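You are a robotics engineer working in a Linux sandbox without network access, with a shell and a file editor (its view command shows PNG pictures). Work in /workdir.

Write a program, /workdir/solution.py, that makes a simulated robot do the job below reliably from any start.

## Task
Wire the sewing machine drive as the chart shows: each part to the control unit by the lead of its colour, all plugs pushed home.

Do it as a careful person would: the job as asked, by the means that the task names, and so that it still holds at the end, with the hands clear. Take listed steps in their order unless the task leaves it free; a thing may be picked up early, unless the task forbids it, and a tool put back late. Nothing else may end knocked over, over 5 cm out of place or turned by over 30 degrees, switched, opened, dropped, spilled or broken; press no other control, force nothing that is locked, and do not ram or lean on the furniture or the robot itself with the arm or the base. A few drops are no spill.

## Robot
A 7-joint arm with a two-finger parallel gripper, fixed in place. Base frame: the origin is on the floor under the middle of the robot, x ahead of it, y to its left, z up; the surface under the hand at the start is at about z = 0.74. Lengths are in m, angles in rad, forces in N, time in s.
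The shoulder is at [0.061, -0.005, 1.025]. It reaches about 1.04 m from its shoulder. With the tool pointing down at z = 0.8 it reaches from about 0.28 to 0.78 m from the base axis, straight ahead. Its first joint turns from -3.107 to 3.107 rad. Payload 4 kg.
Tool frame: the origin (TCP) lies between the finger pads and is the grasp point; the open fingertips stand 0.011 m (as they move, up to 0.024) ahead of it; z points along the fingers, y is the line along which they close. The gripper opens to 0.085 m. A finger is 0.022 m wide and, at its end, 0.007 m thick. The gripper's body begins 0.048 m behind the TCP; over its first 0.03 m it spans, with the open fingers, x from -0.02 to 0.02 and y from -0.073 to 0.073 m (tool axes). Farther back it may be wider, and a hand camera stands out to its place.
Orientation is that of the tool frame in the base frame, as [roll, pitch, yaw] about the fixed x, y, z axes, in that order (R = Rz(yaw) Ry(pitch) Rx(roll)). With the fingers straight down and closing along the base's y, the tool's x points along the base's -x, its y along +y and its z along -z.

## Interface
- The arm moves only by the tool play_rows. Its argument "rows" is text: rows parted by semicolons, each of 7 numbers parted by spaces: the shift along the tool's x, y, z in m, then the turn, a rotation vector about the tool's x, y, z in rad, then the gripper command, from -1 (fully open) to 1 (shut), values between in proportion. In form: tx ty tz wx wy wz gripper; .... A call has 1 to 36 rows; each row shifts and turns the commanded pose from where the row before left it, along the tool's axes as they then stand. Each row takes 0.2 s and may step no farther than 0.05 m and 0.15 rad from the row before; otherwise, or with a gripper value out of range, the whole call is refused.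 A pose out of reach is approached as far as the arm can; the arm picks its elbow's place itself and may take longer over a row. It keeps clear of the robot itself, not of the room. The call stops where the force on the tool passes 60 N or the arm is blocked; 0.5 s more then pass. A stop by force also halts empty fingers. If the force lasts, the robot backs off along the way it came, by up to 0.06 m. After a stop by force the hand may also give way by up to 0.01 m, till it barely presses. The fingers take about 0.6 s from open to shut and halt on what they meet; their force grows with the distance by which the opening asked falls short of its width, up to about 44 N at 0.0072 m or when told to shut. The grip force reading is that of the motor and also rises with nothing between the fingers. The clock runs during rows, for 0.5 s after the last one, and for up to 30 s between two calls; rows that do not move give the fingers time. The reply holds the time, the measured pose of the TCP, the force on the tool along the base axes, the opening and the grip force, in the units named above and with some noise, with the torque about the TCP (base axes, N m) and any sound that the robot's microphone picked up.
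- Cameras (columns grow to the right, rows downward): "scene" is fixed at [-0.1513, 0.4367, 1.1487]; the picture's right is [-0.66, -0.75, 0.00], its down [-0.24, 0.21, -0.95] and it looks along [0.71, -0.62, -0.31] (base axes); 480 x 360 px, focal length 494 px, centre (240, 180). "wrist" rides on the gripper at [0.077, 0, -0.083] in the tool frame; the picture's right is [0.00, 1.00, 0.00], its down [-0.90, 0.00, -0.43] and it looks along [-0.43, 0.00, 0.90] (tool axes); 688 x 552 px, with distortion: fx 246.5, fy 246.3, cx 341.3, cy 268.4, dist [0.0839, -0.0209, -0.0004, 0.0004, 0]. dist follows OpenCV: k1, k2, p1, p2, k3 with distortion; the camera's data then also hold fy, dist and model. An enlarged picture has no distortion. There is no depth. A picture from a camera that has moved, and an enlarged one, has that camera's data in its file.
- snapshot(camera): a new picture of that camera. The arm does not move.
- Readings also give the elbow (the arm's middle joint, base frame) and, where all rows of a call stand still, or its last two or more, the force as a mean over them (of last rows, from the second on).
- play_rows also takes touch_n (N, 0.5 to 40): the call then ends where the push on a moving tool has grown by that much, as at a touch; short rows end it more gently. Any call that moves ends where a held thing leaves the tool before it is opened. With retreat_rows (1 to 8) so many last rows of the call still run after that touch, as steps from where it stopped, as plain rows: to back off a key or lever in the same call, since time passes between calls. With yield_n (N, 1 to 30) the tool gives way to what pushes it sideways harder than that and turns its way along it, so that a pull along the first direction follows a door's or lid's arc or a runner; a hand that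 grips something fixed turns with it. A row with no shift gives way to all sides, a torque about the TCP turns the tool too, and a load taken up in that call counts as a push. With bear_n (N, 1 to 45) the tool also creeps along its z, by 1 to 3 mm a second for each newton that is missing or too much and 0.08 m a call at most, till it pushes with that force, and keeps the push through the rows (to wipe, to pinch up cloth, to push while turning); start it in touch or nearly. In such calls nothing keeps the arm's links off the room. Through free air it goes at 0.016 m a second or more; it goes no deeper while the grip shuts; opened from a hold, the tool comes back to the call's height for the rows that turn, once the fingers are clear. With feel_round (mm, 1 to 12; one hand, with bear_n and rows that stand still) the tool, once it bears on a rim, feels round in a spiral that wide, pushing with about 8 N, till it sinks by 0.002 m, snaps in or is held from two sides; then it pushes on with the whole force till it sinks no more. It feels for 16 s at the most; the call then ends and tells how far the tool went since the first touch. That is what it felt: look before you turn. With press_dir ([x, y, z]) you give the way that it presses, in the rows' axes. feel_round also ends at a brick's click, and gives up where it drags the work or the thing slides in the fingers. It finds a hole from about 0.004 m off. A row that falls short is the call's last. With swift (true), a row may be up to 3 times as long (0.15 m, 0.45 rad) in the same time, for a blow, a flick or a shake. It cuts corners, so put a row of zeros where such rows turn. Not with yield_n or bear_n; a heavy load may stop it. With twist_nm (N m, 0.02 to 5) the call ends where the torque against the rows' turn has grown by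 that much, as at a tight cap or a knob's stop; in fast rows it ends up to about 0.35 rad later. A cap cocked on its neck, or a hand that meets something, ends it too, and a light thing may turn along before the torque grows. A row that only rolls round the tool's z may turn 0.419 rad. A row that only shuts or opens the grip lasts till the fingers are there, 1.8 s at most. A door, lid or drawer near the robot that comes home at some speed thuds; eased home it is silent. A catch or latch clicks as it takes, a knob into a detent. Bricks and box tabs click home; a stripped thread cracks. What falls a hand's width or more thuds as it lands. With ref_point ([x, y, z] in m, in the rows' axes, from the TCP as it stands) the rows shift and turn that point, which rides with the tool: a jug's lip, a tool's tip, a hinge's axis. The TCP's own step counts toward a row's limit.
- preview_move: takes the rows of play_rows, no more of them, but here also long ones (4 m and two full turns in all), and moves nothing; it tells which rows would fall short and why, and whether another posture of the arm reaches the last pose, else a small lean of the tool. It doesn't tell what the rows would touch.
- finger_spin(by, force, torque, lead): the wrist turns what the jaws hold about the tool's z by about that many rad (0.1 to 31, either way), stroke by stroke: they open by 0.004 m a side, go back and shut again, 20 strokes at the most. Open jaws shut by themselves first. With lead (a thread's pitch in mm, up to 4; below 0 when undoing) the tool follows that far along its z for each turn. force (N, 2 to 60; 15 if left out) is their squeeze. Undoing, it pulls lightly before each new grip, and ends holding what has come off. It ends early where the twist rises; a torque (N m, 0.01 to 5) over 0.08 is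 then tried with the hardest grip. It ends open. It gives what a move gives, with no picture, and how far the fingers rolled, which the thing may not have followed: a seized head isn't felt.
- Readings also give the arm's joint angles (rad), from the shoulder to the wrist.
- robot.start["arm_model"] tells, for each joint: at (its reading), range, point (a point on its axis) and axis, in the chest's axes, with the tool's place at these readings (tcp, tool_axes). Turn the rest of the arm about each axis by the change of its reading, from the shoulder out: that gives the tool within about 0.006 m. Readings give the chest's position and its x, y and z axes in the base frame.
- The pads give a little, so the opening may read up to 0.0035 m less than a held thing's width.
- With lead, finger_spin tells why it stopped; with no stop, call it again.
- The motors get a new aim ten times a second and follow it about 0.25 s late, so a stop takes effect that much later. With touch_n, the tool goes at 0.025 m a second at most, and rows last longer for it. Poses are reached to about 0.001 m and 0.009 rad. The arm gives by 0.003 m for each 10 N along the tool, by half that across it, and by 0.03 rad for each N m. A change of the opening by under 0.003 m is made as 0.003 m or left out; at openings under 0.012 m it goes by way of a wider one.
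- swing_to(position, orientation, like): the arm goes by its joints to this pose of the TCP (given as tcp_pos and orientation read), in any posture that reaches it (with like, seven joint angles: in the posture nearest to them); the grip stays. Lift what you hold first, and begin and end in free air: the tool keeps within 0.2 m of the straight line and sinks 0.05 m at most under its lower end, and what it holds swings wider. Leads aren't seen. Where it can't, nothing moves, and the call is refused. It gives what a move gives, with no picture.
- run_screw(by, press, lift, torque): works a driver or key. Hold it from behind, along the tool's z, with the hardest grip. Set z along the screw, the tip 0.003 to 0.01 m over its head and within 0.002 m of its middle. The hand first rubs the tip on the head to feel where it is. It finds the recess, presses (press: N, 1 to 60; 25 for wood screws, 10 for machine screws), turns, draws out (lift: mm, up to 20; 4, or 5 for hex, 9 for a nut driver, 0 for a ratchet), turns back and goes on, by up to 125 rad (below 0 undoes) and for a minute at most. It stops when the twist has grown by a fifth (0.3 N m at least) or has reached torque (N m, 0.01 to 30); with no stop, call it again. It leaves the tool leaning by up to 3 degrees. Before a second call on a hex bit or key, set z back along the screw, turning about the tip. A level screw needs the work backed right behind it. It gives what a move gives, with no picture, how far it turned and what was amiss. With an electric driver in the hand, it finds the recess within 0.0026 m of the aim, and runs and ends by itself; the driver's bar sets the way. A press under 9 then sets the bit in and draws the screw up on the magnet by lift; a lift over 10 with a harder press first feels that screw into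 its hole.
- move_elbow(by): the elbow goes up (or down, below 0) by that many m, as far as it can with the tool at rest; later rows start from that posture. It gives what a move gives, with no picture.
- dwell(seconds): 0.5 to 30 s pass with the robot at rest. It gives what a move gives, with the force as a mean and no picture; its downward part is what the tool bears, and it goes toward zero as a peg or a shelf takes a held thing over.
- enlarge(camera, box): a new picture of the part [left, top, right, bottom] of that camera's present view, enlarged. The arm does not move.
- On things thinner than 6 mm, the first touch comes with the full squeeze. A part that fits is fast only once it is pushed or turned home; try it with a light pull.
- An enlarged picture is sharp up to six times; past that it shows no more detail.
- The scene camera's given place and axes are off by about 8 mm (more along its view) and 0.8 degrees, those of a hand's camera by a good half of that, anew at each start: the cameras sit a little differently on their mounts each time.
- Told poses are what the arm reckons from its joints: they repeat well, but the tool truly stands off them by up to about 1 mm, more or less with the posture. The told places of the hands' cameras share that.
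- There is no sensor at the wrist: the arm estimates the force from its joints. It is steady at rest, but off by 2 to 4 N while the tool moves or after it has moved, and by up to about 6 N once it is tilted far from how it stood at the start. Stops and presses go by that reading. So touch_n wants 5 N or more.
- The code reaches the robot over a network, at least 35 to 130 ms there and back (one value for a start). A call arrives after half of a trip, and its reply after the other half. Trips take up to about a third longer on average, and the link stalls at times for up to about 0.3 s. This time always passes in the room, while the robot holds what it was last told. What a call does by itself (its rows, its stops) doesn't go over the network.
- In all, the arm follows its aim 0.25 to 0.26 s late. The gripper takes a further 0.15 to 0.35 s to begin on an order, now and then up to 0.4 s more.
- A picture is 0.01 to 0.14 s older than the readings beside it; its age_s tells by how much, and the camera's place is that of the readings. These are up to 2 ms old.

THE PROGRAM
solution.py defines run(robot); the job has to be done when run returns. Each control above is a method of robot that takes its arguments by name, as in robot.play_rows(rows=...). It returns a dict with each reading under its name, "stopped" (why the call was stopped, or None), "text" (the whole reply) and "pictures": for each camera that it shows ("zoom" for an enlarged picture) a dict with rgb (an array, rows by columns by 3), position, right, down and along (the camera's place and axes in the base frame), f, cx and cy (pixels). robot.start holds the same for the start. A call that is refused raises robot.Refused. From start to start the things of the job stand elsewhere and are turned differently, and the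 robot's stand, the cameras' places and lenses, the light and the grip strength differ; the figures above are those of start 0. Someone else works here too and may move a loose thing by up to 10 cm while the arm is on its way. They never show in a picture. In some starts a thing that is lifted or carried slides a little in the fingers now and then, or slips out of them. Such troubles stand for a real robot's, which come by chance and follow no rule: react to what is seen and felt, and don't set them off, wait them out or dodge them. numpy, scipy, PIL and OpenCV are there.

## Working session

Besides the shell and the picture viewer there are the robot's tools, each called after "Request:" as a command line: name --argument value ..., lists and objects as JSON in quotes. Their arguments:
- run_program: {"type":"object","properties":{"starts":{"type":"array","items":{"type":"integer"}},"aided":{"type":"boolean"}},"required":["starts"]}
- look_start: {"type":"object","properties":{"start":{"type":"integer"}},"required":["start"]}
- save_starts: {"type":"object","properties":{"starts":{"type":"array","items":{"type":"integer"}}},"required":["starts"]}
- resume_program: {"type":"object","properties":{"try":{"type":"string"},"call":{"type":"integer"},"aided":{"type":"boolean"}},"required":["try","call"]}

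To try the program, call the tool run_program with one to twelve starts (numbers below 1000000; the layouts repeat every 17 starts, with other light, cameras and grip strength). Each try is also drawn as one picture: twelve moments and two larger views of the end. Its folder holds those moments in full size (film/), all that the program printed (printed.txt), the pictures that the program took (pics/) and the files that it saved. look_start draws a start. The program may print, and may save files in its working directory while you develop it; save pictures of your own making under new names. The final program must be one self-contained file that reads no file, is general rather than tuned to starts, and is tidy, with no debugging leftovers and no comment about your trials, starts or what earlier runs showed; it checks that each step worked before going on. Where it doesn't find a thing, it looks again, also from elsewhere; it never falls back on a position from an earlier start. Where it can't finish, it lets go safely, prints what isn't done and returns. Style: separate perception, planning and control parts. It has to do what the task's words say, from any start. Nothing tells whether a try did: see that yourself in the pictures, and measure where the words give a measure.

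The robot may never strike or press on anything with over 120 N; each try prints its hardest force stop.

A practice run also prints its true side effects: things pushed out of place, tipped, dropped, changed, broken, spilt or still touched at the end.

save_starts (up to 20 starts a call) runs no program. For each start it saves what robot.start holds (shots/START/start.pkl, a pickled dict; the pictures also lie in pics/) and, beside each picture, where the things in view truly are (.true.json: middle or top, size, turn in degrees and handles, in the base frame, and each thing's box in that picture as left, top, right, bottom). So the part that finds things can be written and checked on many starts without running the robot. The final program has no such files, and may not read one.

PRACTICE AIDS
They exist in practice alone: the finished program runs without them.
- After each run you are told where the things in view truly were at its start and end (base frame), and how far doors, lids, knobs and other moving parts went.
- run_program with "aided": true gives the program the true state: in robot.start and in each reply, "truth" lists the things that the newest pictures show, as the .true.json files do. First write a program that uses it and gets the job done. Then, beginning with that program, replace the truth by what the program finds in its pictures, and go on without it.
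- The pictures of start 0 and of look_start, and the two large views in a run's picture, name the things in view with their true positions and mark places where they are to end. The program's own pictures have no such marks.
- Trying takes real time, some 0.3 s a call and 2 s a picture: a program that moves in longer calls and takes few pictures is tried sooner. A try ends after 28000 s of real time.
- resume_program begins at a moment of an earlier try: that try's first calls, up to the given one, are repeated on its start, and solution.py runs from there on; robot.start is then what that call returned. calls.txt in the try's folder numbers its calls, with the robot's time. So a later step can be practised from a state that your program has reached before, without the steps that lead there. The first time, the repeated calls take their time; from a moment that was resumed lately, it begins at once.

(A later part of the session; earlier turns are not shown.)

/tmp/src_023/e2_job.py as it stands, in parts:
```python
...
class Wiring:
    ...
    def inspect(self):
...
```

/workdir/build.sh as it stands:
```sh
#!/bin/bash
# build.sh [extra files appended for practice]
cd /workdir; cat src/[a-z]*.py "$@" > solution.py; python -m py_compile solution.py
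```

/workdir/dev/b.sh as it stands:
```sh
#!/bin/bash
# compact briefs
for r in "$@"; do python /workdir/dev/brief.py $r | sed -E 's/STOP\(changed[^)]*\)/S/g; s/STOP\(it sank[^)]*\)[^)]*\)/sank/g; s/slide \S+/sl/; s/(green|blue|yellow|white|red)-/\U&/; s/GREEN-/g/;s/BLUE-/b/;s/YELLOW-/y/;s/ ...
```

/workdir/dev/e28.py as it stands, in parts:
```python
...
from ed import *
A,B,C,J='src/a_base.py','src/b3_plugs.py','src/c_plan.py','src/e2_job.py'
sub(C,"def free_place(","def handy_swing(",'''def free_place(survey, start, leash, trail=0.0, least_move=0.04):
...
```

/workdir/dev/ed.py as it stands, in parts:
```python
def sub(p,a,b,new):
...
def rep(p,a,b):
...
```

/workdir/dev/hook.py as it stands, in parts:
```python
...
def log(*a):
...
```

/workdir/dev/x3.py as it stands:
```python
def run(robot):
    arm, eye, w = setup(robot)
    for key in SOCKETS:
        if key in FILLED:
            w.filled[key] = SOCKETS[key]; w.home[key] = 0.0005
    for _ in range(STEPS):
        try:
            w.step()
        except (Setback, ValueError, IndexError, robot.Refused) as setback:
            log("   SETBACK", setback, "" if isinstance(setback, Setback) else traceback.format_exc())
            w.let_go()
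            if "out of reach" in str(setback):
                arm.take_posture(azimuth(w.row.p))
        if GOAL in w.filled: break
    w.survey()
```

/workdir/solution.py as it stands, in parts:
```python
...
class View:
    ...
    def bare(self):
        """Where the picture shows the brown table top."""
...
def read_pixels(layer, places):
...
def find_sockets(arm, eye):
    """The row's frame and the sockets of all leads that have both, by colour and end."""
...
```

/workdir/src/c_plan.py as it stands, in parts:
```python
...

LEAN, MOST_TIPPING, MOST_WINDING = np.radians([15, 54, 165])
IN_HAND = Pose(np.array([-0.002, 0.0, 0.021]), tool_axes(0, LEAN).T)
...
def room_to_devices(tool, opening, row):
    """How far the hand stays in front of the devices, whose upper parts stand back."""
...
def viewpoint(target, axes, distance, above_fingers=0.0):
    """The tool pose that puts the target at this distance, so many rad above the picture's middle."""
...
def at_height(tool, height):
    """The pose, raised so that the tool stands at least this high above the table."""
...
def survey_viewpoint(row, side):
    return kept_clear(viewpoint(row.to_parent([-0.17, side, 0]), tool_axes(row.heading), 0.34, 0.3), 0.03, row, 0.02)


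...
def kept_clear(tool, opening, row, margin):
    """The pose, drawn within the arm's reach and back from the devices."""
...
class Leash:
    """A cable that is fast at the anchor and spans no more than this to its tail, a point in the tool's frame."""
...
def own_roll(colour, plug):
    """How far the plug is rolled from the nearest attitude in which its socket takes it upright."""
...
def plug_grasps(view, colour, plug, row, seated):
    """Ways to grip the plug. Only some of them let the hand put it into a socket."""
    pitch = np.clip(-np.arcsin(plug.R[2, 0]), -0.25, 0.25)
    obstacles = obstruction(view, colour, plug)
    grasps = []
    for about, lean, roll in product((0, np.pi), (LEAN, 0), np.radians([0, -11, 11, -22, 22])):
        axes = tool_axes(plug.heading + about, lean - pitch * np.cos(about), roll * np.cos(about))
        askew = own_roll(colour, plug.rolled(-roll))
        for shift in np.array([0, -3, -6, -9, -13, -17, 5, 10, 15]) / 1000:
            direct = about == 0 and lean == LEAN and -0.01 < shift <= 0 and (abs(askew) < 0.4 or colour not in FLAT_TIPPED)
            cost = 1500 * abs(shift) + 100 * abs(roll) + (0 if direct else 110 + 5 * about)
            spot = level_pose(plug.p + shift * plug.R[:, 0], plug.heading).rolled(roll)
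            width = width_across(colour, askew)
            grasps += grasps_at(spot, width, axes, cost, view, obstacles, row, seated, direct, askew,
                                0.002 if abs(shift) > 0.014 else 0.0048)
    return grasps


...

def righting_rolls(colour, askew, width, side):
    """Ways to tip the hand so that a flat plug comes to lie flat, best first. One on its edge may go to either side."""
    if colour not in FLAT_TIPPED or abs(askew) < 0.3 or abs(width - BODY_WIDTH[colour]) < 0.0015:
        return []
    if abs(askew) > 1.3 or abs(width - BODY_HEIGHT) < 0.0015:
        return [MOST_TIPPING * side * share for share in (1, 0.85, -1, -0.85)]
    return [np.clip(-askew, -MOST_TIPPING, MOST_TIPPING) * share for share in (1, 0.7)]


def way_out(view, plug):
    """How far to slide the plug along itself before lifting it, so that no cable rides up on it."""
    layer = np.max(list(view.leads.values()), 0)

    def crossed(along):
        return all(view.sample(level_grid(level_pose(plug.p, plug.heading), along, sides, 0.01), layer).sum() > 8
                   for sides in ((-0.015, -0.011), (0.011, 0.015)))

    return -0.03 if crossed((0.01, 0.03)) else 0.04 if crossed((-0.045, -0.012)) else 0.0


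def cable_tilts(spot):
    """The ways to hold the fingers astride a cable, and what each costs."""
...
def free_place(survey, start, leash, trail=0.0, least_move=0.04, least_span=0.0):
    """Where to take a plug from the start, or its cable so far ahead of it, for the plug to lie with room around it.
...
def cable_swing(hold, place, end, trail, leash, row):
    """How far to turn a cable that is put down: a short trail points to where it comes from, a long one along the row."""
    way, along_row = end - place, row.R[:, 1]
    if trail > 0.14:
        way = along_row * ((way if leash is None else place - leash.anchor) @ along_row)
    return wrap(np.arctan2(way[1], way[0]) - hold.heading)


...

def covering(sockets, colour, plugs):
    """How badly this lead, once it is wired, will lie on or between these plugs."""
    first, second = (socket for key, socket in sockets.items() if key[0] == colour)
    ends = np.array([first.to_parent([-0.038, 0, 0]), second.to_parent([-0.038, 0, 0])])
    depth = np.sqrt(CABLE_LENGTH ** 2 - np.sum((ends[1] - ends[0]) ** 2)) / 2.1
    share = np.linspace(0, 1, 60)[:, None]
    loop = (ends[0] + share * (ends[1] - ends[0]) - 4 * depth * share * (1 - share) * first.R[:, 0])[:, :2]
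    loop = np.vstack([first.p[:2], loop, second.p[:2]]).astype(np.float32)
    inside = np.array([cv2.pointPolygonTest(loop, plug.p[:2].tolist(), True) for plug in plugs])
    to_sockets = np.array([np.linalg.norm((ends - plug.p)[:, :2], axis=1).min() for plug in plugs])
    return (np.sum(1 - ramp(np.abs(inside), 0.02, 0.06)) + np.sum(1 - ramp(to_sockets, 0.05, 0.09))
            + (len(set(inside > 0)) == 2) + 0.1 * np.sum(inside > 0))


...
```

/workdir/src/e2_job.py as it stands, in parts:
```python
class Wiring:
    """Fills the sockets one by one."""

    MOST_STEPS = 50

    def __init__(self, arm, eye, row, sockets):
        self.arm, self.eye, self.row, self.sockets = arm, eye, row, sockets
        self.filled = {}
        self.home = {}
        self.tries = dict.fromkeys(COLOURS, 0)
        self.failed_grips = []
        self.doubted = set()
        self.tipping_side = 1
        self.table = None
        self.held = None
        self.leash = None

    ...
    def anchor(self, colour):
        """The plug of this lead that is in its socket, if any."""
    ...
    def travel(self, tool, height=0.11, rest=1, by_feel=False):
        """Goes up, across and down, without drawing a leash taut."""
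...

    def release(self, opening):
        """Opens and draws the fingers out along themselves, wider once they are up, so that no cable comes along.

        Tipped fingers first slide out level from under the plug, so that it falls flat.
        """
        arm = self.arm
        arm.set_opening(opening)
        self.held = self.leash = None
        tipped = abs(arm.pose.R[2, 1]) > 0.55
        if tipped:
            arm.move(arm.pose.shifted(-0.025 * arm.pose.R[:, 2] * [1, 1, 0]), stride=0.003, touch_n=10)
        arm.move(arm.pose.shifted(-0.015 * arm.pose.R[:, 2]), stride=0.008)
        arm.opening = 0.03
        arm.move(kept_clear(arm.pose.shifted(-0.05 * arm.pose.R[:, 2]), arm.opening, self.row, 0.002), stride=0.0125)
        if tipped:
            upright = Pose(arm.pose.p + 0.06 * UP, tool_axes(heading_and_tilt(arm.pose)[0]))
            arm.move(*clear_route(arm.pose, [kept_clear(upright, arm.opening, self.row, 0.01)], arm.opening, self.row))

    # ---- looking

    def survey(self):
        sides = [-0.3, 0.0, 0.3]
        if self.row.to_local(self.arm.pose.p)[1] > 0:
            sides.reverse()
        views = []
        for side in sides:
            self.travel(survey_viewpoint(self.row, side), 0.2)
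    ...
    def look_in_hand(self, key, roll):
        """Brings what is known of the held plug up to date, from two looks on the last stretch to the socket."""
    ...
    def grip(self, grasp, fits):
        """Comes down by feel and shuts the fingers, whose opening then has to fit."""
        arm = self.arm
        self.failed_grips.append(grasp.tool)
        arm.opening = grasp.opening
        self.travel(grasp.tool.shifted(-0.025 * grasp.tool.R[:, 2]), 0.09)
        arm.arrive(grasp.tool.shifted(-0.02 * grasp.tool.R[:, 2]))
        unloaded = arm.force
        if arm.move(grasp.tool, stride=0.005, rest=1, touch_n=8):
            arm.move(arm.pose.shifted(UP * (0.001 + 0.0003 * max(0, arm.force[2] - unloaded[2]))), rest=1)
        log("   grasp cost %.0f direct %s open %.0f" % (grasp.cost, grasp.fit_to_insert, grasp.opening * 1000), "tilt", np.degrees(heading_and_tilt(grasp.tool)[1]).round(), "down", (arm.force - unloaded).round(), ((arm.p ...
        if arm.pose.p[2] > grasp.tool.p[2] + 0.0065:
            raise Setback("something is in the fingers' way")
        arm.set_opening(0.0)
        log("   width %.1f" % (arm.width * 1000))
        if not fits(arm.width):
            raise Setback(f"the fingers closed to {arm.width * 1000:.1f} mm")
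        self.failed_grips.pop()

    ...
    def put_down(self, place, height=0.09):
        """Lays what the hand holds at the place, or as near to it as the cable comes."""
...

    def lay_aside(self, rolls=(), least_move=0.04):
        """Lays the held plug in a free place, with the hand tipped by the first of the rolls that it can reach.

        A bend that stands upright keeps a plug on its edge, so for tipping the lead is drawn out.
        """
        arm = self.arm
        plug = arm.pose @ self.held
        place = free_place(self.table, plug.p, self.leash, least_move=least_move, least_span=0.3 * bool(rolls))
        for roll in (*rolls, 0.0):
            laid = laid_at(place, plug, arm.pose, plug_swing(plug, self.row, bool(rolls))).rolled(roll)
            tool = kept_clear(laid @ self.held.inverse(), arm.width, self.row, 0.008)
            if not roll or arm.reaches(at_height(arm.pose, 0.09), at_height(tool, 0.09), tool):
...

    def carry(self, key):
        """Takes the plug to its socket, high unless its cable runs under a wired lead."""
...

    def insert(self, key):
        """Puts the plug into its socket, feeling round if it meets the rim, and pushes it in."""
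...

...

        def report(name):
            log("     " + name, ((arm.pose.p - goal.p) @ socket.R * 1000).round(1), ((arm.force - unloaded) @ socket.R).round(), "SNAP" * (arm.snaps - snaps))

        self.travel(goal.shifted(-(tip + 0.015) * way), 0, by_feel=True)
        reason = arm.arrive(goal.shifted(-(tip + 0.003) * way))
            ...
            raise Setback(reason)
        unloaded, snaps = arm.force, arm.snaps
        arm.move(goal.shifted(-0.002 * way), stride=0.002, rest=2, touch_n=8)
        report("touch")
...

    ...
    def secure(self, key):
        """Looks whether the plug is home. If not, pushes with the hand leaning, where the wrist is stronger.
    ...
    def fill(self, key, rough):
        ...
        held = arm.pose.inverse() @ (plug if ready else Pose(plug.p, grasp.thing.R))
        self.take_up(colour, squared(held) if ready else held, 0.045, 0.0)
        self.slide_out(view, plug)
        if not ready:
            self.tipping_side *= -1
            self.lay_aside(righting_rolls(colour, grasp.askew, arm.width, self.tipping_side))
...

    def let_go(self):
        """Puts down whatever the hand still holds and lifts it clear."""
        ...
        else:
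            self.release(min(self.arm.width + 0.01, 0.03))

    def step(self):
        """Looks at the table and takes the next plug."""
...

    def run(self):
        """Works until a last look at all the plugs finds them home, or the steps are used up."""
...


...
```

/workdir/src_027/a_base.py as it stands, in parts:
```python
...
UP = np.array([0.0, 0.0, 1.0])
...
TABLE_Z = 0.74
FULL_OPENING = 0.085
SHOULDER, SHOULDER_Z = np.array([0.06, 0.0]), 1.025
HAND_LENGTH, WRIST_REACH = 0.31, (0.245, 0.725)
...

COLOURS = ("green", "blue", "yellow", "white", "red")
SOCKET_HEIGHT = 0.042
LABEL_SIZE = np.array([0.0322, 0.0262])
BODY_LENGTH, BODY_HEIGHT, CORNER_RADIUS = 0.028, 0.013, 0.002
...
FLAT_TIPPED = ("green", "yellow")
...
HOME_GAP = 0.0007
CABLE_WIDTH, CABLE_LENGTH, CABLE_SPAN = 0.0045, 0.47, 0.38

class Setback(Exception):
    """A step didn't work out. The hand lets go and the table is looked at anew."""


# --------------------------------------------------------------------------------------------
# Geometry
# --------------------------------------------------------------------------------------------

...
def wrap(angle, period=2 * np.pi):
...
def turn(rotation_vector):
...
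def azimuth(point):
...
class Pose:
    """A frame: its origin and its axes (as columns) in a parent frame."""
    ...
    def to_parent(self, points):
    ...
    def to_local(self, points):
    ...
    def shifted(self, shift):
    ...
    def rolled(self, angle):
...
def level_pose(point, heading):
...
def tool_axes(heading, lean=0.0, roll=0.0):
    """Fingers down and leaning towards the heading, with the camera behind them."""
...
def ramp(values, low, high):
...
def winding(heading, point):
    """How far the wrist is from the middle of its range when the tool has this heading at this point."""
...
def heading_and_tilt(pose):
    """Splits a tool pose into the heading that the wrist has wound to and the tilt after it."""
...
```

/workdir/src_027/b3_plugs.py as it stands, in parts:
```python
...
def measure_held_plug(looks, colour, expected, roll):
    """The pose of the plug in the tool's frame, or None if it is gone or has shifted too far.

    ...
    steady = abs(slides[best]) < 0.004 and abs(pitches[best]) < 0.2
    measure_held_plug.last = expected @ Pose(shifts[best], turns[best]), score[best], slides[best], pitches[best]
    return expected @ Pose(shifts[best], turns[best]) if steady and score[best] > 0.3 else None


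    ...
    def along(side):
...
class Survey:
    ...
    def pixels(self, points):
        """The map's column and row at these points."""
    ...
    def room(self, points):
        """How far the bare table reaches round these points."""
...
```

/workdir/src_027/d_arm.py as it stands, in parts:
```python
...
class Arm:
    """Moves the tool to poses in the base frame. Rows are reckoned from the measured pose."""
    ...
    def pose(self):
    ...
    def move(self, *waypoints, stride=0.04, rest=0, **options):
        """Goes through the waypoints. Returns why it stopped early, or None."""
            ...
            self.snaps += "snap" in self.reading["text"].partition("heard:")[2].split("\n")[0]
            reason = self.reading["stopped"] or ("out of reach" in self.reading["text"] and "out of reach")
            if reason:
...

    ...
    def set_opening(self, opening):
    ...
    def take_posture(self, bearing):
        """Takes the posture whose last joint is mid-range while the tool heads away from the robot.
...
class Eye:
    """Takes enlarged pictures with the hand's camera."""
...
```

View /workdir/dev/m1.png

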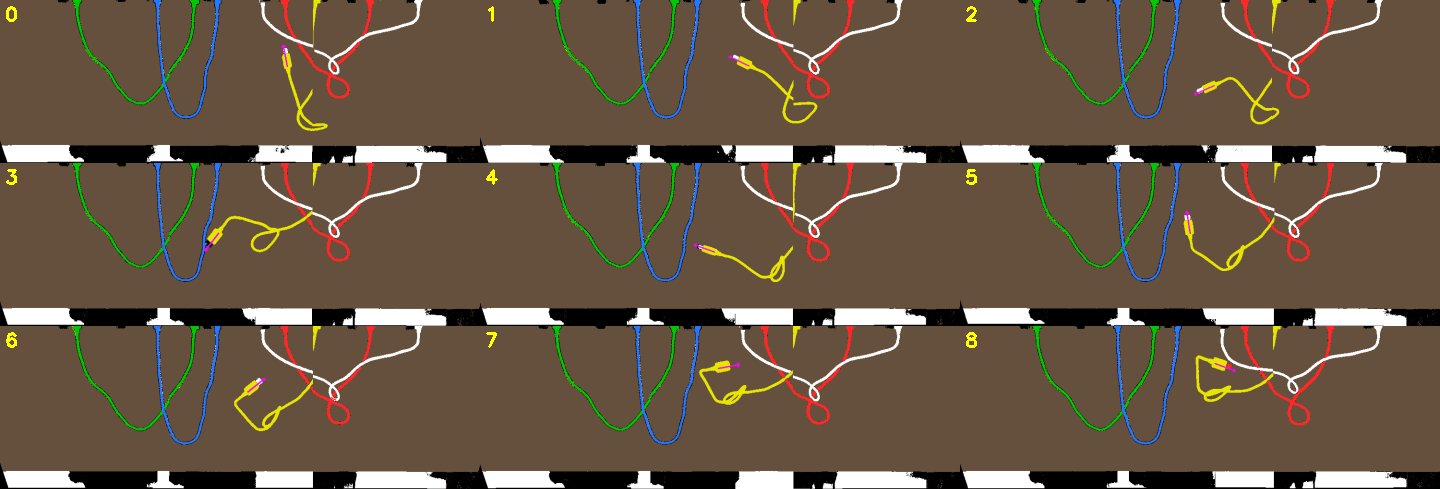

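```bash
cd /workdir && python - <<'E'
import sys; sys.path.insert(0,'dev')
from ed import *
p='src/c_plan.py'
rep(p,'LEAN, MOST_TIPPING, MOST_WINDING = np.radians([15, 54, 165])','LEAN, MOST_WINDING = np.radians([15, 165])')
sub(p,'def righting_rolls(','def way_out(','''def stands_on_edge(colour, plug):
    return colour in FLAT_TIPPED and abs(own_roll(colour, plug)) > 0.5


''')
rep(p,'''            direct = about == 0 and lean == LEAN and -0.01 < shift <= 0 and (abs(askew) < 0.4 or colour not in FLAT_TIPPED)
            cost = 1500 * abs(shift) + 100 * abs(roll) + (0 if direct else 110 + 5 * about)
''','''            direct = about == 0 and lean == LEAN and -0.01 < shift <= 0 and twisted < 0.8
            cost = 1500 * abs(shift) + 100 * abs(roll) + (60 * ramp(twisted, 0.2, 0.6) if direct else 110 + 5 * about)
''')
rep(p,'''        askew = own_roll(colour, plug.rolled(-roll))
''','''        askew = own_roll(colour, plug.rolled(-roll))
        twisted = abs(askew) * (colour in FLAT_TIPPED)
''')
sub(p,'    return wrap(np.arctan2(way[1], way[0]) - hold.heading)','def covering(','''    return np.clip(wrap(np.arctan2(way[1], way[0]) - hold.heading), -1.2, 1.2)


def plug_swing(plug, row):
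    """How far to turn a plug that is put down, so that it doesn't point away from the row."""
    off = wrap(plug.heading - row.heading)
    return np.clip(np.clip(off, -1.5, 1.5) - off, -1.2, 1.2)


def righting_swing(place, leash, row, earlier):
    """How far to turn a plug that its cable holds on edge. A level bend in the cable rolls it flat.

    It is turned towards its anchor first, and after some tries the other way.
    """
    beside = (place - (leash.anchor if leash else row.p)) @ row.R[:, 1]
    return -np.copysign(1.8, beside) * (-1) ** ((earlier + 2) // 4)


def laid_at(place, thing, tool, swing):
    """The held thing's pose at the place, turned by the swing as far as the wrist allows."""
    wound = winding(heading_and_tilt(tool)[0], place)
    return level_pose(place, thing.heading + np.clip(wound + swing, -MOST_WINDING, MOST_WINDING) - wound)


''')
p='src/e2_job.py'
sub(p,'    def lay_aside(','    def carry(','''    def lay_aside(self, least_move=0.04):
        """Lays the held plug in a free place near by."""
        plug = self.arm.pose @ self.held
        place = free_place(self.table, plug.p, self.leash, least_move=least_move)
        self.put_down(laid_at(place, plug, self.arm.pose, plug_swing(plug, self.row)))

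    def lay_flat(self, colour):
        """Lays the held plug away from its anchor and turned about, so that its cable rolls it off its edge."""
        plug = self.arm.pose @ self.held
        place = free_place(self.table, plug.p, self.leash, least_move=0.0, least_span=0.22)
        swing = righting_swing(place, self.leash, self.row, self.rightings[colour])
        self.rightings[colour] += 1
        self.put_down(laid_at(place, plug, self.arm.pose, swing), 0.2)

''')
sub(p,'        if not ready:\n','    def let_go(','''        if ready:
            self.carry(key)
            self.look_in_hand(key, roll)
            self.insert(key)
            self.tries[colour] = self.rightings[colour] = 0
            self.secure(key)
        elif stands_on_edge(colour, plug):
            self.lay_flat(colour)
        else:
            self.lay_aside()

''')
rep(p,'''        self.tipping_side = 1
''','')
rep(p,'''        self.tries = dict.fromkeys(COLOURS, 0)
''','''        self.tries = dict.fromkeys(COLOURS, 0)
        self.rightings = dict.fromkeys(COLOURS, 0)
''')
sub(p,'    def release(','    # ---- looking','''    def release(self, opening):
        """Opens and draws the fingers out along themselves, wider once they are up, so that no cable comes along."""
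        arm = self.arm
        arm.set_opening(opening)
        self.held = self.leash = None
        arm.move(arm.pose.shifted(-0.015 * arm.pose.R[:, 2]), stride=0.008)
        arm.opening = 0.03
        arm.move(kept_clear(arm.pose.shifted(-0.05 * arm.pose.R[:, 2]), arm.opening, self.row, 0.002), stride=0.0125)

''')
E
python dev/rolls.py 023 024 025 026; for r in 027_start58 027_start52 027_start51; do echo $r; grep -n enlarge runs/$r/calls.txt | sed -n '31p;32p' | cut -c1-40; dev/b.sh $r | cut -c1-260; done;  python dev/mkx.py 027_start51 dev/x3.py "GOAL=('yellow','unit')" "FILLED=[k for k in SOCKETS if k!=GOAL]" "STEPS=5"
```

```text
023_start4 green -2 0# 55 0 0 0 0 -13 15 -4#
023_start7 green 0# 90 0#
024_start12 green 0(w3) 90(w13) 0(w16)# 0(w16) 0(w16) 0(w16)#
024_start12 yellow 0(w16)# 1(w4) 136(w13) 139(w20) 140(w20) 142(w16)#
024_start14 green 0(w17)# 159(w17)# 0(w16)#
024_start5 green 0(w16)# 90(w13) 0(w16)#
025_start11 green 0(w16)# 101(w13) 125(w20) 0(w16)#
025_start11 yellow 0(w16)# 0(w2) 0(w4) 0(w4) 91(w2) 90 91 93(w13) 126(w13) 90(w13) 119(w13) 90(w13) 109(w13) 90(w13) 90(w13) 90(w14) 133(w21) -13(w16)#
026_start11 yellow 0(w16)# 92(w13) 0(w16)#
027_start58
98:98 135.7 s enlarge
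100:100 139.2 s enlarge
== 027_start58;m0p25 gu g132 F26s 0.2 |;m1p33 gp IND110 put;m2p38 gp IND110 put;m3p43 gp IND110 put;m4p48 gp IND110 put;m5p53 gp IND110 put;m6p58 gp IND153 put;m7p63 gp IND110 put;m8p68 gp IND110 put;m9p73 rp C(0.136,0.024,h0.002) IND36 put;m10p80 ru C(0.116,0
027_start52
90:90 140.2 s enlarge
92:92 143.7 s enlarge
== 027_start52;m0p25 gu C(0.148,0.024,h0.002) IND88 put;m1p32 gp IND157 put POSTURE;m2p37 gp g96 [p38]!something is in the fingers';m3p42 gp g112 [p43]!something is in the fingers';m4p47 rp IND135 put;m5p52 rp g1 sl F25s 0.3 |;m6p60 ru g0 F29s 0.3 |;m7p68 wu g
027_start51
107:107 161.6 s enlarge
109:109 165.2 s enlarge
== 027_start51;m0p25 gu g2 STOP(it sank and bears again, or is) feel F37s 0.0 |;m1p33 gp IND144 put;m2p38 gp IND154 put;m3p43 gp g6 F30s 0.5 |;m4p51 rp C(0.260,0.024,h0.002) IND48 put;m5p58 ru g0 F35s -0.0 |;m6p66 rp g49 sl feel F25s 0.1 |;m7p74 wu IND129 put;
```

Request:
resume_program --try "027_start51" --call 651

```text
start 51: the program ran to its end; ended at 1413 s after 88 calls; force stops 0; side effects: none; picture: runs/033_start51/film.png
truly, at the start (base frame, m): green lead middle [0.446, -0.425, 0.743]; green plug middle [0.39, -0.296, 0.746], turned 14.0 degrees; green plug middle [0.434, -0.284, 0.746], turned 14.0 degrees; blue lead middle [0.332, -0.365, 0.743]; blue plug middle [0.303, -0.225, 0.746], turned 2.0 degrees; blue plug middle [0.349, -0.224, 0.746], turned 2.0 degrees; yellow lead middle [0.409, -0.016, 0.743]; yellow plug middle [0.369, -0.149, 0.746], turned 166.0 degrees; yellow plug middle [0.413, -0.16, 0.746], turned 166.0 degrees; white lead middle [0.465, 0.156, 0.743]; white plug middle [0.462, 0.017, 0.746], turned -172.0 degrees; white plug middle [0.507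, 0.023, 0.746], turned -172.0 degrees; red lead middle [0.542, -0.388, 0.743]; red plug middle [0.493, -0.273, 0.746], turned 35.0 degrees; red plug middle [0.531, -0.246, 0.746], turned 35.0 degrees
truly, at the end (base frame, m): green lead middle [0.438, 0.08, 0.758]; green plug middle [0.56, 0.205, 0.782], turned -89.0 degrees; green plug middle [0.56, -0.046, 0.782], turned -91.0 degrees; blue lead middle [0.426, -0.016, 0.759]; blue plug middle [0.561, 0.055, 0.782], turned -90.0 degrees; blue plug middle [0.561, -0.088, 0.782], turned -90.0 degrees; yellow lead middle [0.452, -0.194, 0.774]; yellow plug middle [0.56, -0.13, 0.782], turned 90.0 degrees; yellow plug middle [0.56, -0.305, 0.782], turned -92.0 degrees; white lead middle [0.475, -0.332, 0.776]; white plug middle [0.558, -0.495, 0.782], turned 82.0 degrees; white plug middle [0.559, -0.172, 0.782], turned -89.0 degrees; red lead middle [0.449, -0.317, 0.756]; red plug middle [0.559, -0.405, 0.782], turned -91.0 degrees; red plug middle [0.559, -0.214, 0.782], turned -89.0 degrees
```

```bash
cd /workdir && cat > dev/sw.sh <<'E'
grep -E "put down|measure|SETB|survey|unseen|RESULT|width" /workdir/runs/$1/log.txt | sed -E 's/survey t=[0-9]+ (.*) \[[^(]*$/\1/; s/measure \w+ \[.*\] \[.*\] \[/roll [/; s/put down at/put/; s/roll -?0$//' | cut -c1-60 | tr '\n' ';' | sed 's/  */ /g'; echo
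E
chmod +x dev/sw.sh; dev/sw.sh 033_start51
```

```text
y[(-129,-97,11)]; roll [90. 0.5 11.4]; width 13.1; put [-199. -10. 6.] -92 ;y[(-187,-23,-41)]; roll [ 31. -1. -38.1]; width 16.1; RESULT ('yellow', 'unit') 0.6;survey t=1413 [-0.305, 0.513, -1.11, 1.662, -2.66, -1.267, -;
```

```bash
cd /workdir && grep -E "pushed|behind|push " runs/033_start51/log.txt | cut -c1-150; sed -n 94,96p runs/027_start58/calls.txt; python dev/mkx.py 027_start58 dev/x3.py "GOAL=('green','part')" "FILLED=[('green','unit')]" "STEPS=6"
```

```text
       push 0.5:5 1.9:10 3.4:15 7.2:15 7.4:23 7.4:30 / 0.1 [-0.934, 0.911, -0.991, 1.897, -1.929, -0.677, -0.721]
     pushed [-1.  -0.1  0.2] [ 1. -2.  2.] SNAP
       push 0.1:8 0.1:16 0.1:23 0.2:33 0.3:38 0.5:42 0.7:45 0.8:47 0.8:47 / -1.5 [-1.279, 1.408, -1.159, 2.438, -0.403, -1.019, -1.641]
     behind 0.0071 [ 0.6 -0.1 -1.2] [-1.  4.  2.] 
94 130.1 s play_rows
95 131.8 s play_rows
96 131.9 s enlarge
```

Request:
resume_program --try "027_start58" --call 96

```text
start 58: the program ran to its end; ended at 392 s after 117 calls; force stops 0; side effects: none; picture: runs/034_start58/film.png
truly, at the start (base frame, m): green lead middle [0.678, -0.026, 0.744]; green plug middle [0.568, 0.065, 0.746], turned 42.0 degrees; green plug middle [0.606, 0.094, 0.747], turned 39.0 degrees; blue lead middle [0.585, -0.013, 0.743]; blue plug middle [0.463, 0.045, 0.746], turned 68.0 degrees; blue plug middle [0.481, 0.087, 0.746], turned 68.0 degrees; yellow lead middle [0.248, 0.242, 0.743]; yellow plug middle [0.372, 0.173, 0.746], turned -110.0 degrees; yellow plug middle [0.387, 0.216, 0.746], turned -110.0 degrees; white lead middle [0.369, 0.316, 0.743]; white plug middle [0.475, 0.224, 0.746], turned -121.0 degrees; white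 plug middle [0.499, 0.263, 0.746], turned -121.0 degrees; red lead middle [0.649, 0.107, 0.743]; red plug middle [0.575, 0.22, 0.746], turned 21.0 degrees; red plug middle [0.613, 0.246, 0.746], turned 21.0 degrees
truly, at the end (base frame, m): green lead middle [0.374, 0.439, 0.76]; green plug middle [0.322, 0.541, 0.782], turned -45.0 degrees; green plug middle [0.499, 0.364, 0.782], turned -46.0 degrees; blue lead middle [0.585, -0.014, 0.743]; blue plug middle [0.463, 0.045, 0.746], turned 68.0 degrees; blue plug middle [0.481, 0.09, 0.746], turned 62.0 degrees; yellow lead middle [0.247, 0.242, 0.743]; yellow plug middle [0.371, 0.174, 0.746], turned -108.0 degrees; yellow plug middle [0.387, 0.216, 0.746], turned -110.0 degrees; white lead middle [0.369, 0.316, 0.743]; white plug middle [0.475, 0.224, 0.746], turned -121.0 degrees; white plug middle [0.499, 0.263, 0.746], turned -121.0 degrees; red lead middle [0.65, 0.107, 0.743]; red plug middle [0.575, 0.22, 0.746], turned 23.0 degrees; red plug middle [0.613, 0.246, 0.746], turned 21.0 degrees
```

```bash
cd /workdir && dev/sw.sh 034_start58; dev/b.sh 034_start58; grep -n enlarge runs/027_start51/calls.txt | sed -n '29,31p' | cut -c1-40; dev/b.sh 025_start11 | tr ';' '\n' | grep -E " y[up]" | cut -c1-60 | head -12
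```

```text
g[(-177,-125,-71)] b[(-263,-118,112),(-219,-99,107)] y[(-238; roll [ 90. 0.2 -26. ]; width 13.2; put [-133. -120. 6.] 32 ;g[(-119,-114,-36)] b[(-263,-118,112),(-219,-99,107)] y[(-238; roll [-58.7 0.1 9. ]; width 19.2; put [-148. -149. 6.] 67 ;g[(-125,-145,-3)] b[(-219,-99,107),(-263,-118,112)] y[(-197,; roll [-44.1 -0.2 41.5]; width 20.4; put [-154. -188. 6.] -107 ;g[(-116,-169,-29)] b[(-263,-118,112),(-219,-99,107)] y[(-197; roll [-22.8 -2.5 16.8]; width 16.0; RESULT ('green', 'part') 0.3;b[(-263,-118,112),(-219,-99,107)] y[(-197,61,-65),(-239,43,-;
== 034_start58;m0p3 gp IND110 put;m1p8 gp IND110 put;m2p13 gp g99 put;m3p18 gp g25 sl F32s 0.3 |;
84:84 118.4 s enlarge
105:105 157.9 s enlarge
107:107 161.6 s enlarge
m10p95 yu g66 low F30s 0.4 |
m11p103 yp IND4 put S
m12p109 yp IND6 put S
m13p115 yp IND10 put
m14p121 yp IND18 put S
m15p127 yp IND144 [p128]!something is in the fingers'
m16p132 yp [p132]!the plug is no longer where 
m17p136 yp IND199 [p137]!something is in the fingers'
m18p141 yp IND161 put
m20p152 yp IND142 put POSTURE
m22p163 yp IND134 put POSTURE
m24p175 yp IND208 put
```

```bash
cd /workdir && cp -r src src_034 && python - <<'E'
import sys; sys.path.insert(0,'dev')
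from ed import *
# ---- b3
p='src/b3_plugs.py'
rep(p,'''    measure_held_plug.last = expected @ Pose(shifts[best], turns[best]), score[best], slides[best], pitches[best]
''','')
# ---- e2
p='src/e2_job.py'
sub(p,'''        def report(name):''','''        self.travel(goal.shifted(-(tip + 0.015)''','')
rep(p,'''        unloaded, snaps = arm.force, arm.snaps
        arm.move(goal.shifted(-0.002''','''        unloaded = arm.force
        snaps = arm.snaps  # DBG
        report = lambda name: log("     " + name, ((arm.pose.p - goal.p) @ socket.R * 1000).round(1), ((arm.force - unloaded) @ socket.R).round(), "SNAP" * (arm.snaps - snaps))  # DBG
        arm.move(goal.shifted(-0.002''')
rep(p,'''            unloaded, snaps = arm.force, arm.snaps
            arm.set_opening(0.0)''','''            unloaded = arm.force
            snaps = arm.snaps  # DBG
            arm.set_opening(0.0)''')
sub(p,'    def run(self):',None,'''    def inspect(self):
        for key in sorted(self.filled, key=lambda key: self.row.to_local(self.sockets[key].p)[1]):
            self.secure(key)

    def recover(self, trouble):
        print(f"Setback: {trouble}")
        log("   SETBACK", trouble, "" if isinstance(trouble, Setback) else traceback.format_exc())
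        self.let_go()
        if OUT_OF_REACH in str(trouble):
            self.arm.take_posture(azimuth(self.row.p))

    def run(self):
        """Works until a last look at all the plugs finds them home, or the steps are used up."""
        inspections = 0
        for _ in range(self.MOST_STEPS):
            try:
                if len(self.filled) < len(self.sockets):
                    self.step()
                    continue
                self.inspect()
                inspections += 1
                if len(self.home) == len(self.sockets) or inspections == 3:
                    break
            except (*TROUBLES, self.arm.robot.Refused) as trouble:
                self.recover(trouble)
        with suppress(Setback):
            self.travel(survey_viewpoint(self.row, 0.0), 0.2)
        self.survey()  # DBG


def run(robot):
    arm = Arm(robot)
    eye = Eye(arm)
    home = {}
    try:
        arm.take_posture(0.2)
        row, sockets = find_sockets(arm, eye)
        pickle.dump((eye.mount,(row.p,row.R),{k:(v.p,v.R) for k,v in sockets.items()}),open('row.pkl','wb'))  # DBG
        log("mount", eye.mount, len(sockets), "sockets")
        wiring = Wiring(arm, eye, row, sockets)
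        home = wiring.home
        arm.set_opening(IDLE_OPENING)
        wiring.run()
    except (*TROUBLES, robot.Refused) as trouble:
        print(f"Stopped: {trouble}")
        log("   STOPPED", traceback.format_exc())
        arm.set_opening(min(arm.width + 0.01, FULL_OPENING))
        arm.move(at_height(arm.pose, 0.2), touch_n=14)
    missing = [f"{colour} at the {end}" for colour in COLOURS for end in ENDS if (colour, end) not in home]
    print("Not home: " + ", ".join(missing) if missing else "All ten plugs are home.")
''')
rep(p,'MOST_STEPS = 50','MOST_STEPS = 70')
rep(p,'arm.opening = 0.03\n','arm.opening = IDLE_OPENING\n')
rep(p,'self.release(min(self.arm.width + 0.01, 0.03))','self.release(min(self.arm.width + 0.01, IDLE_OPENING))')
p='src/a_base.py'
rep(p,'FULL_OPENING = 0.085','FULL_OPENING, IDLE_OPENING = 0.085, 0.03')
rep(p,'''COLOURS = ("green", "blue", "yellow", "white", "red")
''','''COLOURS = ("green", "blue", "yellow", "white", "red")
ENDS = ("unit", "part")
''')
rep(p,'''is looked at anew."""
''','''is looked at anew."""


OUT_OF_REACH = "out of reach"
TROUBLES = (Setback, ValueError, IndexError, cv2.error)  # the last three come from pictures that can't be fitted
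''')
p='src/d_arm.py'
rep(p,'''("out of reach" in self.reading["text"] and "out of reach")''','''(OUT_OF_REACH in self.reading["text"] and OUT_OF_REACH)''')
p='src/c_plan.py'
rep(p,'''    return kept_clear(viewpoint(row.to_parent([-0.17, side, 0]), tool_axes(row.heading), 0.34, 0.3), 0.03, row, 0.02)''','''    tool = viewpoint(row.to_parent([-0.17, side, 0]), tool_axes(row.heading), 0.34, 0.3)
    return kept_clear(tool, IDLE_OPENING, row, 0.02)''')
E
cat > final.sh <<'E'
#!/bin/bash
# the final file: the sources without their practice lines
cd /workdir; cat src/[a-z]*.py | grep -vE '^\s*(log|keep|report)\(|# DBG$' > solution.py; python -m py_compile solution.py
E
chmod +x final.sh; ./final.sh; awk 'length>120{print NR": "$0}' solution.py; wc -l solution.py
```

```text
773:         return read_pixels(cv2.distanceTransform(self.bare.astype(np.uint8), cv2.DIST_L2, 5), self.pixels(points)) / 1000
796:         """The course of a lead whose loose plug doesn't show, from where it vanishes, and how much of it is hidden there."""
894:     nearest, farthest = np.sqrt(np.maximum(np.add(WRIST_REACH, [margin, -margin]) ** 2 - (wrist[2] - SHOULDER_Z) ** 2, 0))
981:     """The grips with the fingers so turned that are deep enough and free of the devices, priced by what lies under them."""
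1062:     return [(tool_axes(spot.heading + about, lean), 5 * about + 100 * lean) for about in (0, np.pi) for lean in (0, LEAN, 2 * LEAN)]
1074:         if any(room_to_devices(Pose(spot.p + 0.023 * UP, axes), 0.018, survey.row) > 0.006 for axes, _ in cable_tilts(spot)):
1094:             grasps += grasps_at(spot, CABLE_WIDTH + 0.003, axes, cost + astray, views[0], obstacles, row, seated, most_rise=0.01)
1109:     excesses = [(6, 0.035 - survey.room(lying)), (3, least_move - move), (3, depth + 0.1), (3, survey.edge + 0.1 - depth),
1120:     """How far to turn a cable that is put down: a short trail points to where it comes from, a long one along the row."""
1281:         self.move(Pose(self.pose.p + travels[-1] * way - asked[:3], turn(-asked[3:]) @ self.pose.R), stride=0.01, rest=1)
1558:         """Notes the pose of what is held, the point so far behind it where the cable leaves, and how much cable trails."""
1562:             self.leash = Leash(anchor.to_parent([-0.045, 0, 0]), thing.to_parent([-behind, 0, 0]), CABLE_SPAN + 0.045 - behind - trail)
1774 solution.py
```

```bash
cd /workdir && python - <<'E'
import sys; sys.path.insert(0,'dev')
from ed import *
p='src/b3_plugs.py'
rep(p,'''        return read_pixels(cv2.distanceTransform(self.bare.astype(np.uint8), cv2.DIST_L2, 5), self.pixels(points)) / 1000''','''        reach = cv2.distanceTransform(self.bare.astype(np.uint8), cv2.DIST_L2, 5)
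        return read_pixels(reach, self.pixels(points)) / 1000''')
rep(p,'''"""The course of a lead whose loose plug doesn't show, from where it vanishes, and how much of it is hidden there."""''','''"""The course of a lead whose loose plug doesn't show, from where it vanishes, and the length hidden."""''')
p='src/c_plan.py'
rep(p,'''    nearest, farthest = np.sqrt(np.maximum(np.add(WRIST_REACH, [margin, -margin]) ** 2 - (wrist[2] - SHOULDER_Z) ** 2, 0))''','''    limits = np.add(WRIST_REACH, [margin, -margin])
    nearest, farthest = np.sqrt(np.maximum(limits ** 2 - (wrist[2] - SHOULDER_Z) ** 2, 0))''')
rep(p,'''"""The grips with the fingers so turned that are deep enough and free of the devices, priced by what lies under them."""''','''"""The grips with these axes that are deep enough and free of the devices, priced by what lies under them."""''')
rep(p,'''for about in (0, np.pi) for lean in (0, LEAN, 2 * LEAN)]''','''
            for about in (0, np.pi) for lean in (0, LEAN, 2 * LEAN)]''')
rep(p,'100 * lean) \n','100 * lean)\n')
rep(p,'''        if any(room_to_devices(Pose(spot.p + 0.023 * UP, axes), 0.018, survey.row) > 0.006 for axes, _ in cable_tilts(spot)):''','''        tools = [Pose(spot.p + 0.023 * UP, axes) for axes, _ in cable_tilts(spot)]
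        if any(room_to_devices(tool, 0.018, survey.row) > 0.006 for tool in tools):''')
rep(p,'''cost + astray, views[0], obstacles, row, seated, most_rise=0.01)''','''cost + astray, views[0], obstacles, row, seated,
                                most_rise=0.01)''')
rep(p,'''    excesses = [(6, 0.035 - survey.room(lying)), (3, least_move - move), (3, depth + 0.1), (3, survey.edge + 0.1 - depth),
                (10, hand_depth + 0.09), (10, survey.edge + 0.04 + min(0.1, trail / 2) - hand_depth),
                (3, np.abs(hand_side) - 0.36)]''','''    excesses = [(6, 0.035 - survey.room(lying)), (3, least_move - move),
                (3, depth + 0.1), (3, survey.edge + 0.1 - depth), (3, np.abs(hand_side) - 0.36),
                (10, hand_depth + 0.09), (10, survey.edge + 0.04 + min(0.1, trail / 2) - hand_depth)]''')
rep(p,'''"""How far to turn a cable that is put down: a short trail points to where it comes from, a long one along the row."""''','''"""How far to turn a cable that is put down: a short trail points back, a long one along the row."""''')
p='src/d_arm.py'
rep(p,'''        self.move(Pose(self.pose.p + travels[-1] * way - asked[:3], turn(-asked[3:]) @ self.pose.R), stride=0.01, rest=1)''','''        eased = Pose(self.pose.p + travels[-1] * way - asked[:3], turn(-asked[3:]) @ self.pose.R)
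        self.move(eased, stride=0.01, rest=1)''')
p='src/e2_job.py'
rep(p,'''"""Notes the pose of what is held, the point so far behind it where the cable leaves, and how much cable trails."""''','''"""Notes the pose of what is held, how far behind it the cable leaves, and how much cable trails."""''')
rep(p,'''            self.leash = Leash(anchor.to_parent([-0.045, 0, 0]), thing.to_parent([-behind, 0, 0]), CABLE_SPAN + 0.045 - behind - trail)''','''            span = CABLE_SPAN + PLUG_TAIL - behind - trail
            self.leash = Leash(anchor.to_parent([-PLUG_TAIL, 0, 0]), thing.to_parent([-behind, 0, 0]), span)''')
rep(p,'else held, 0.045, 0.0)','else held, PLUG_TAIL, 0.0)')
p='src/a_base.py'
rep(p,'CABLE_WIDTH, CABLE_LENGTH, CABLE_SPAN = 0.0045, 0.47, 0.38','''CABLE_WIDTH, CABLE_LENGTH = 0.0045, 0.47
PLUG_TAIL, CABLE_SPAN = 0.045, 0.38  # the points so far behind the two plugs' middles are kept within this span''')
E
./final.sh; awk 'length>120{print NR": "$0}' solution.py; ./build.sh dev/hook.py
```

```text
(no output)
```

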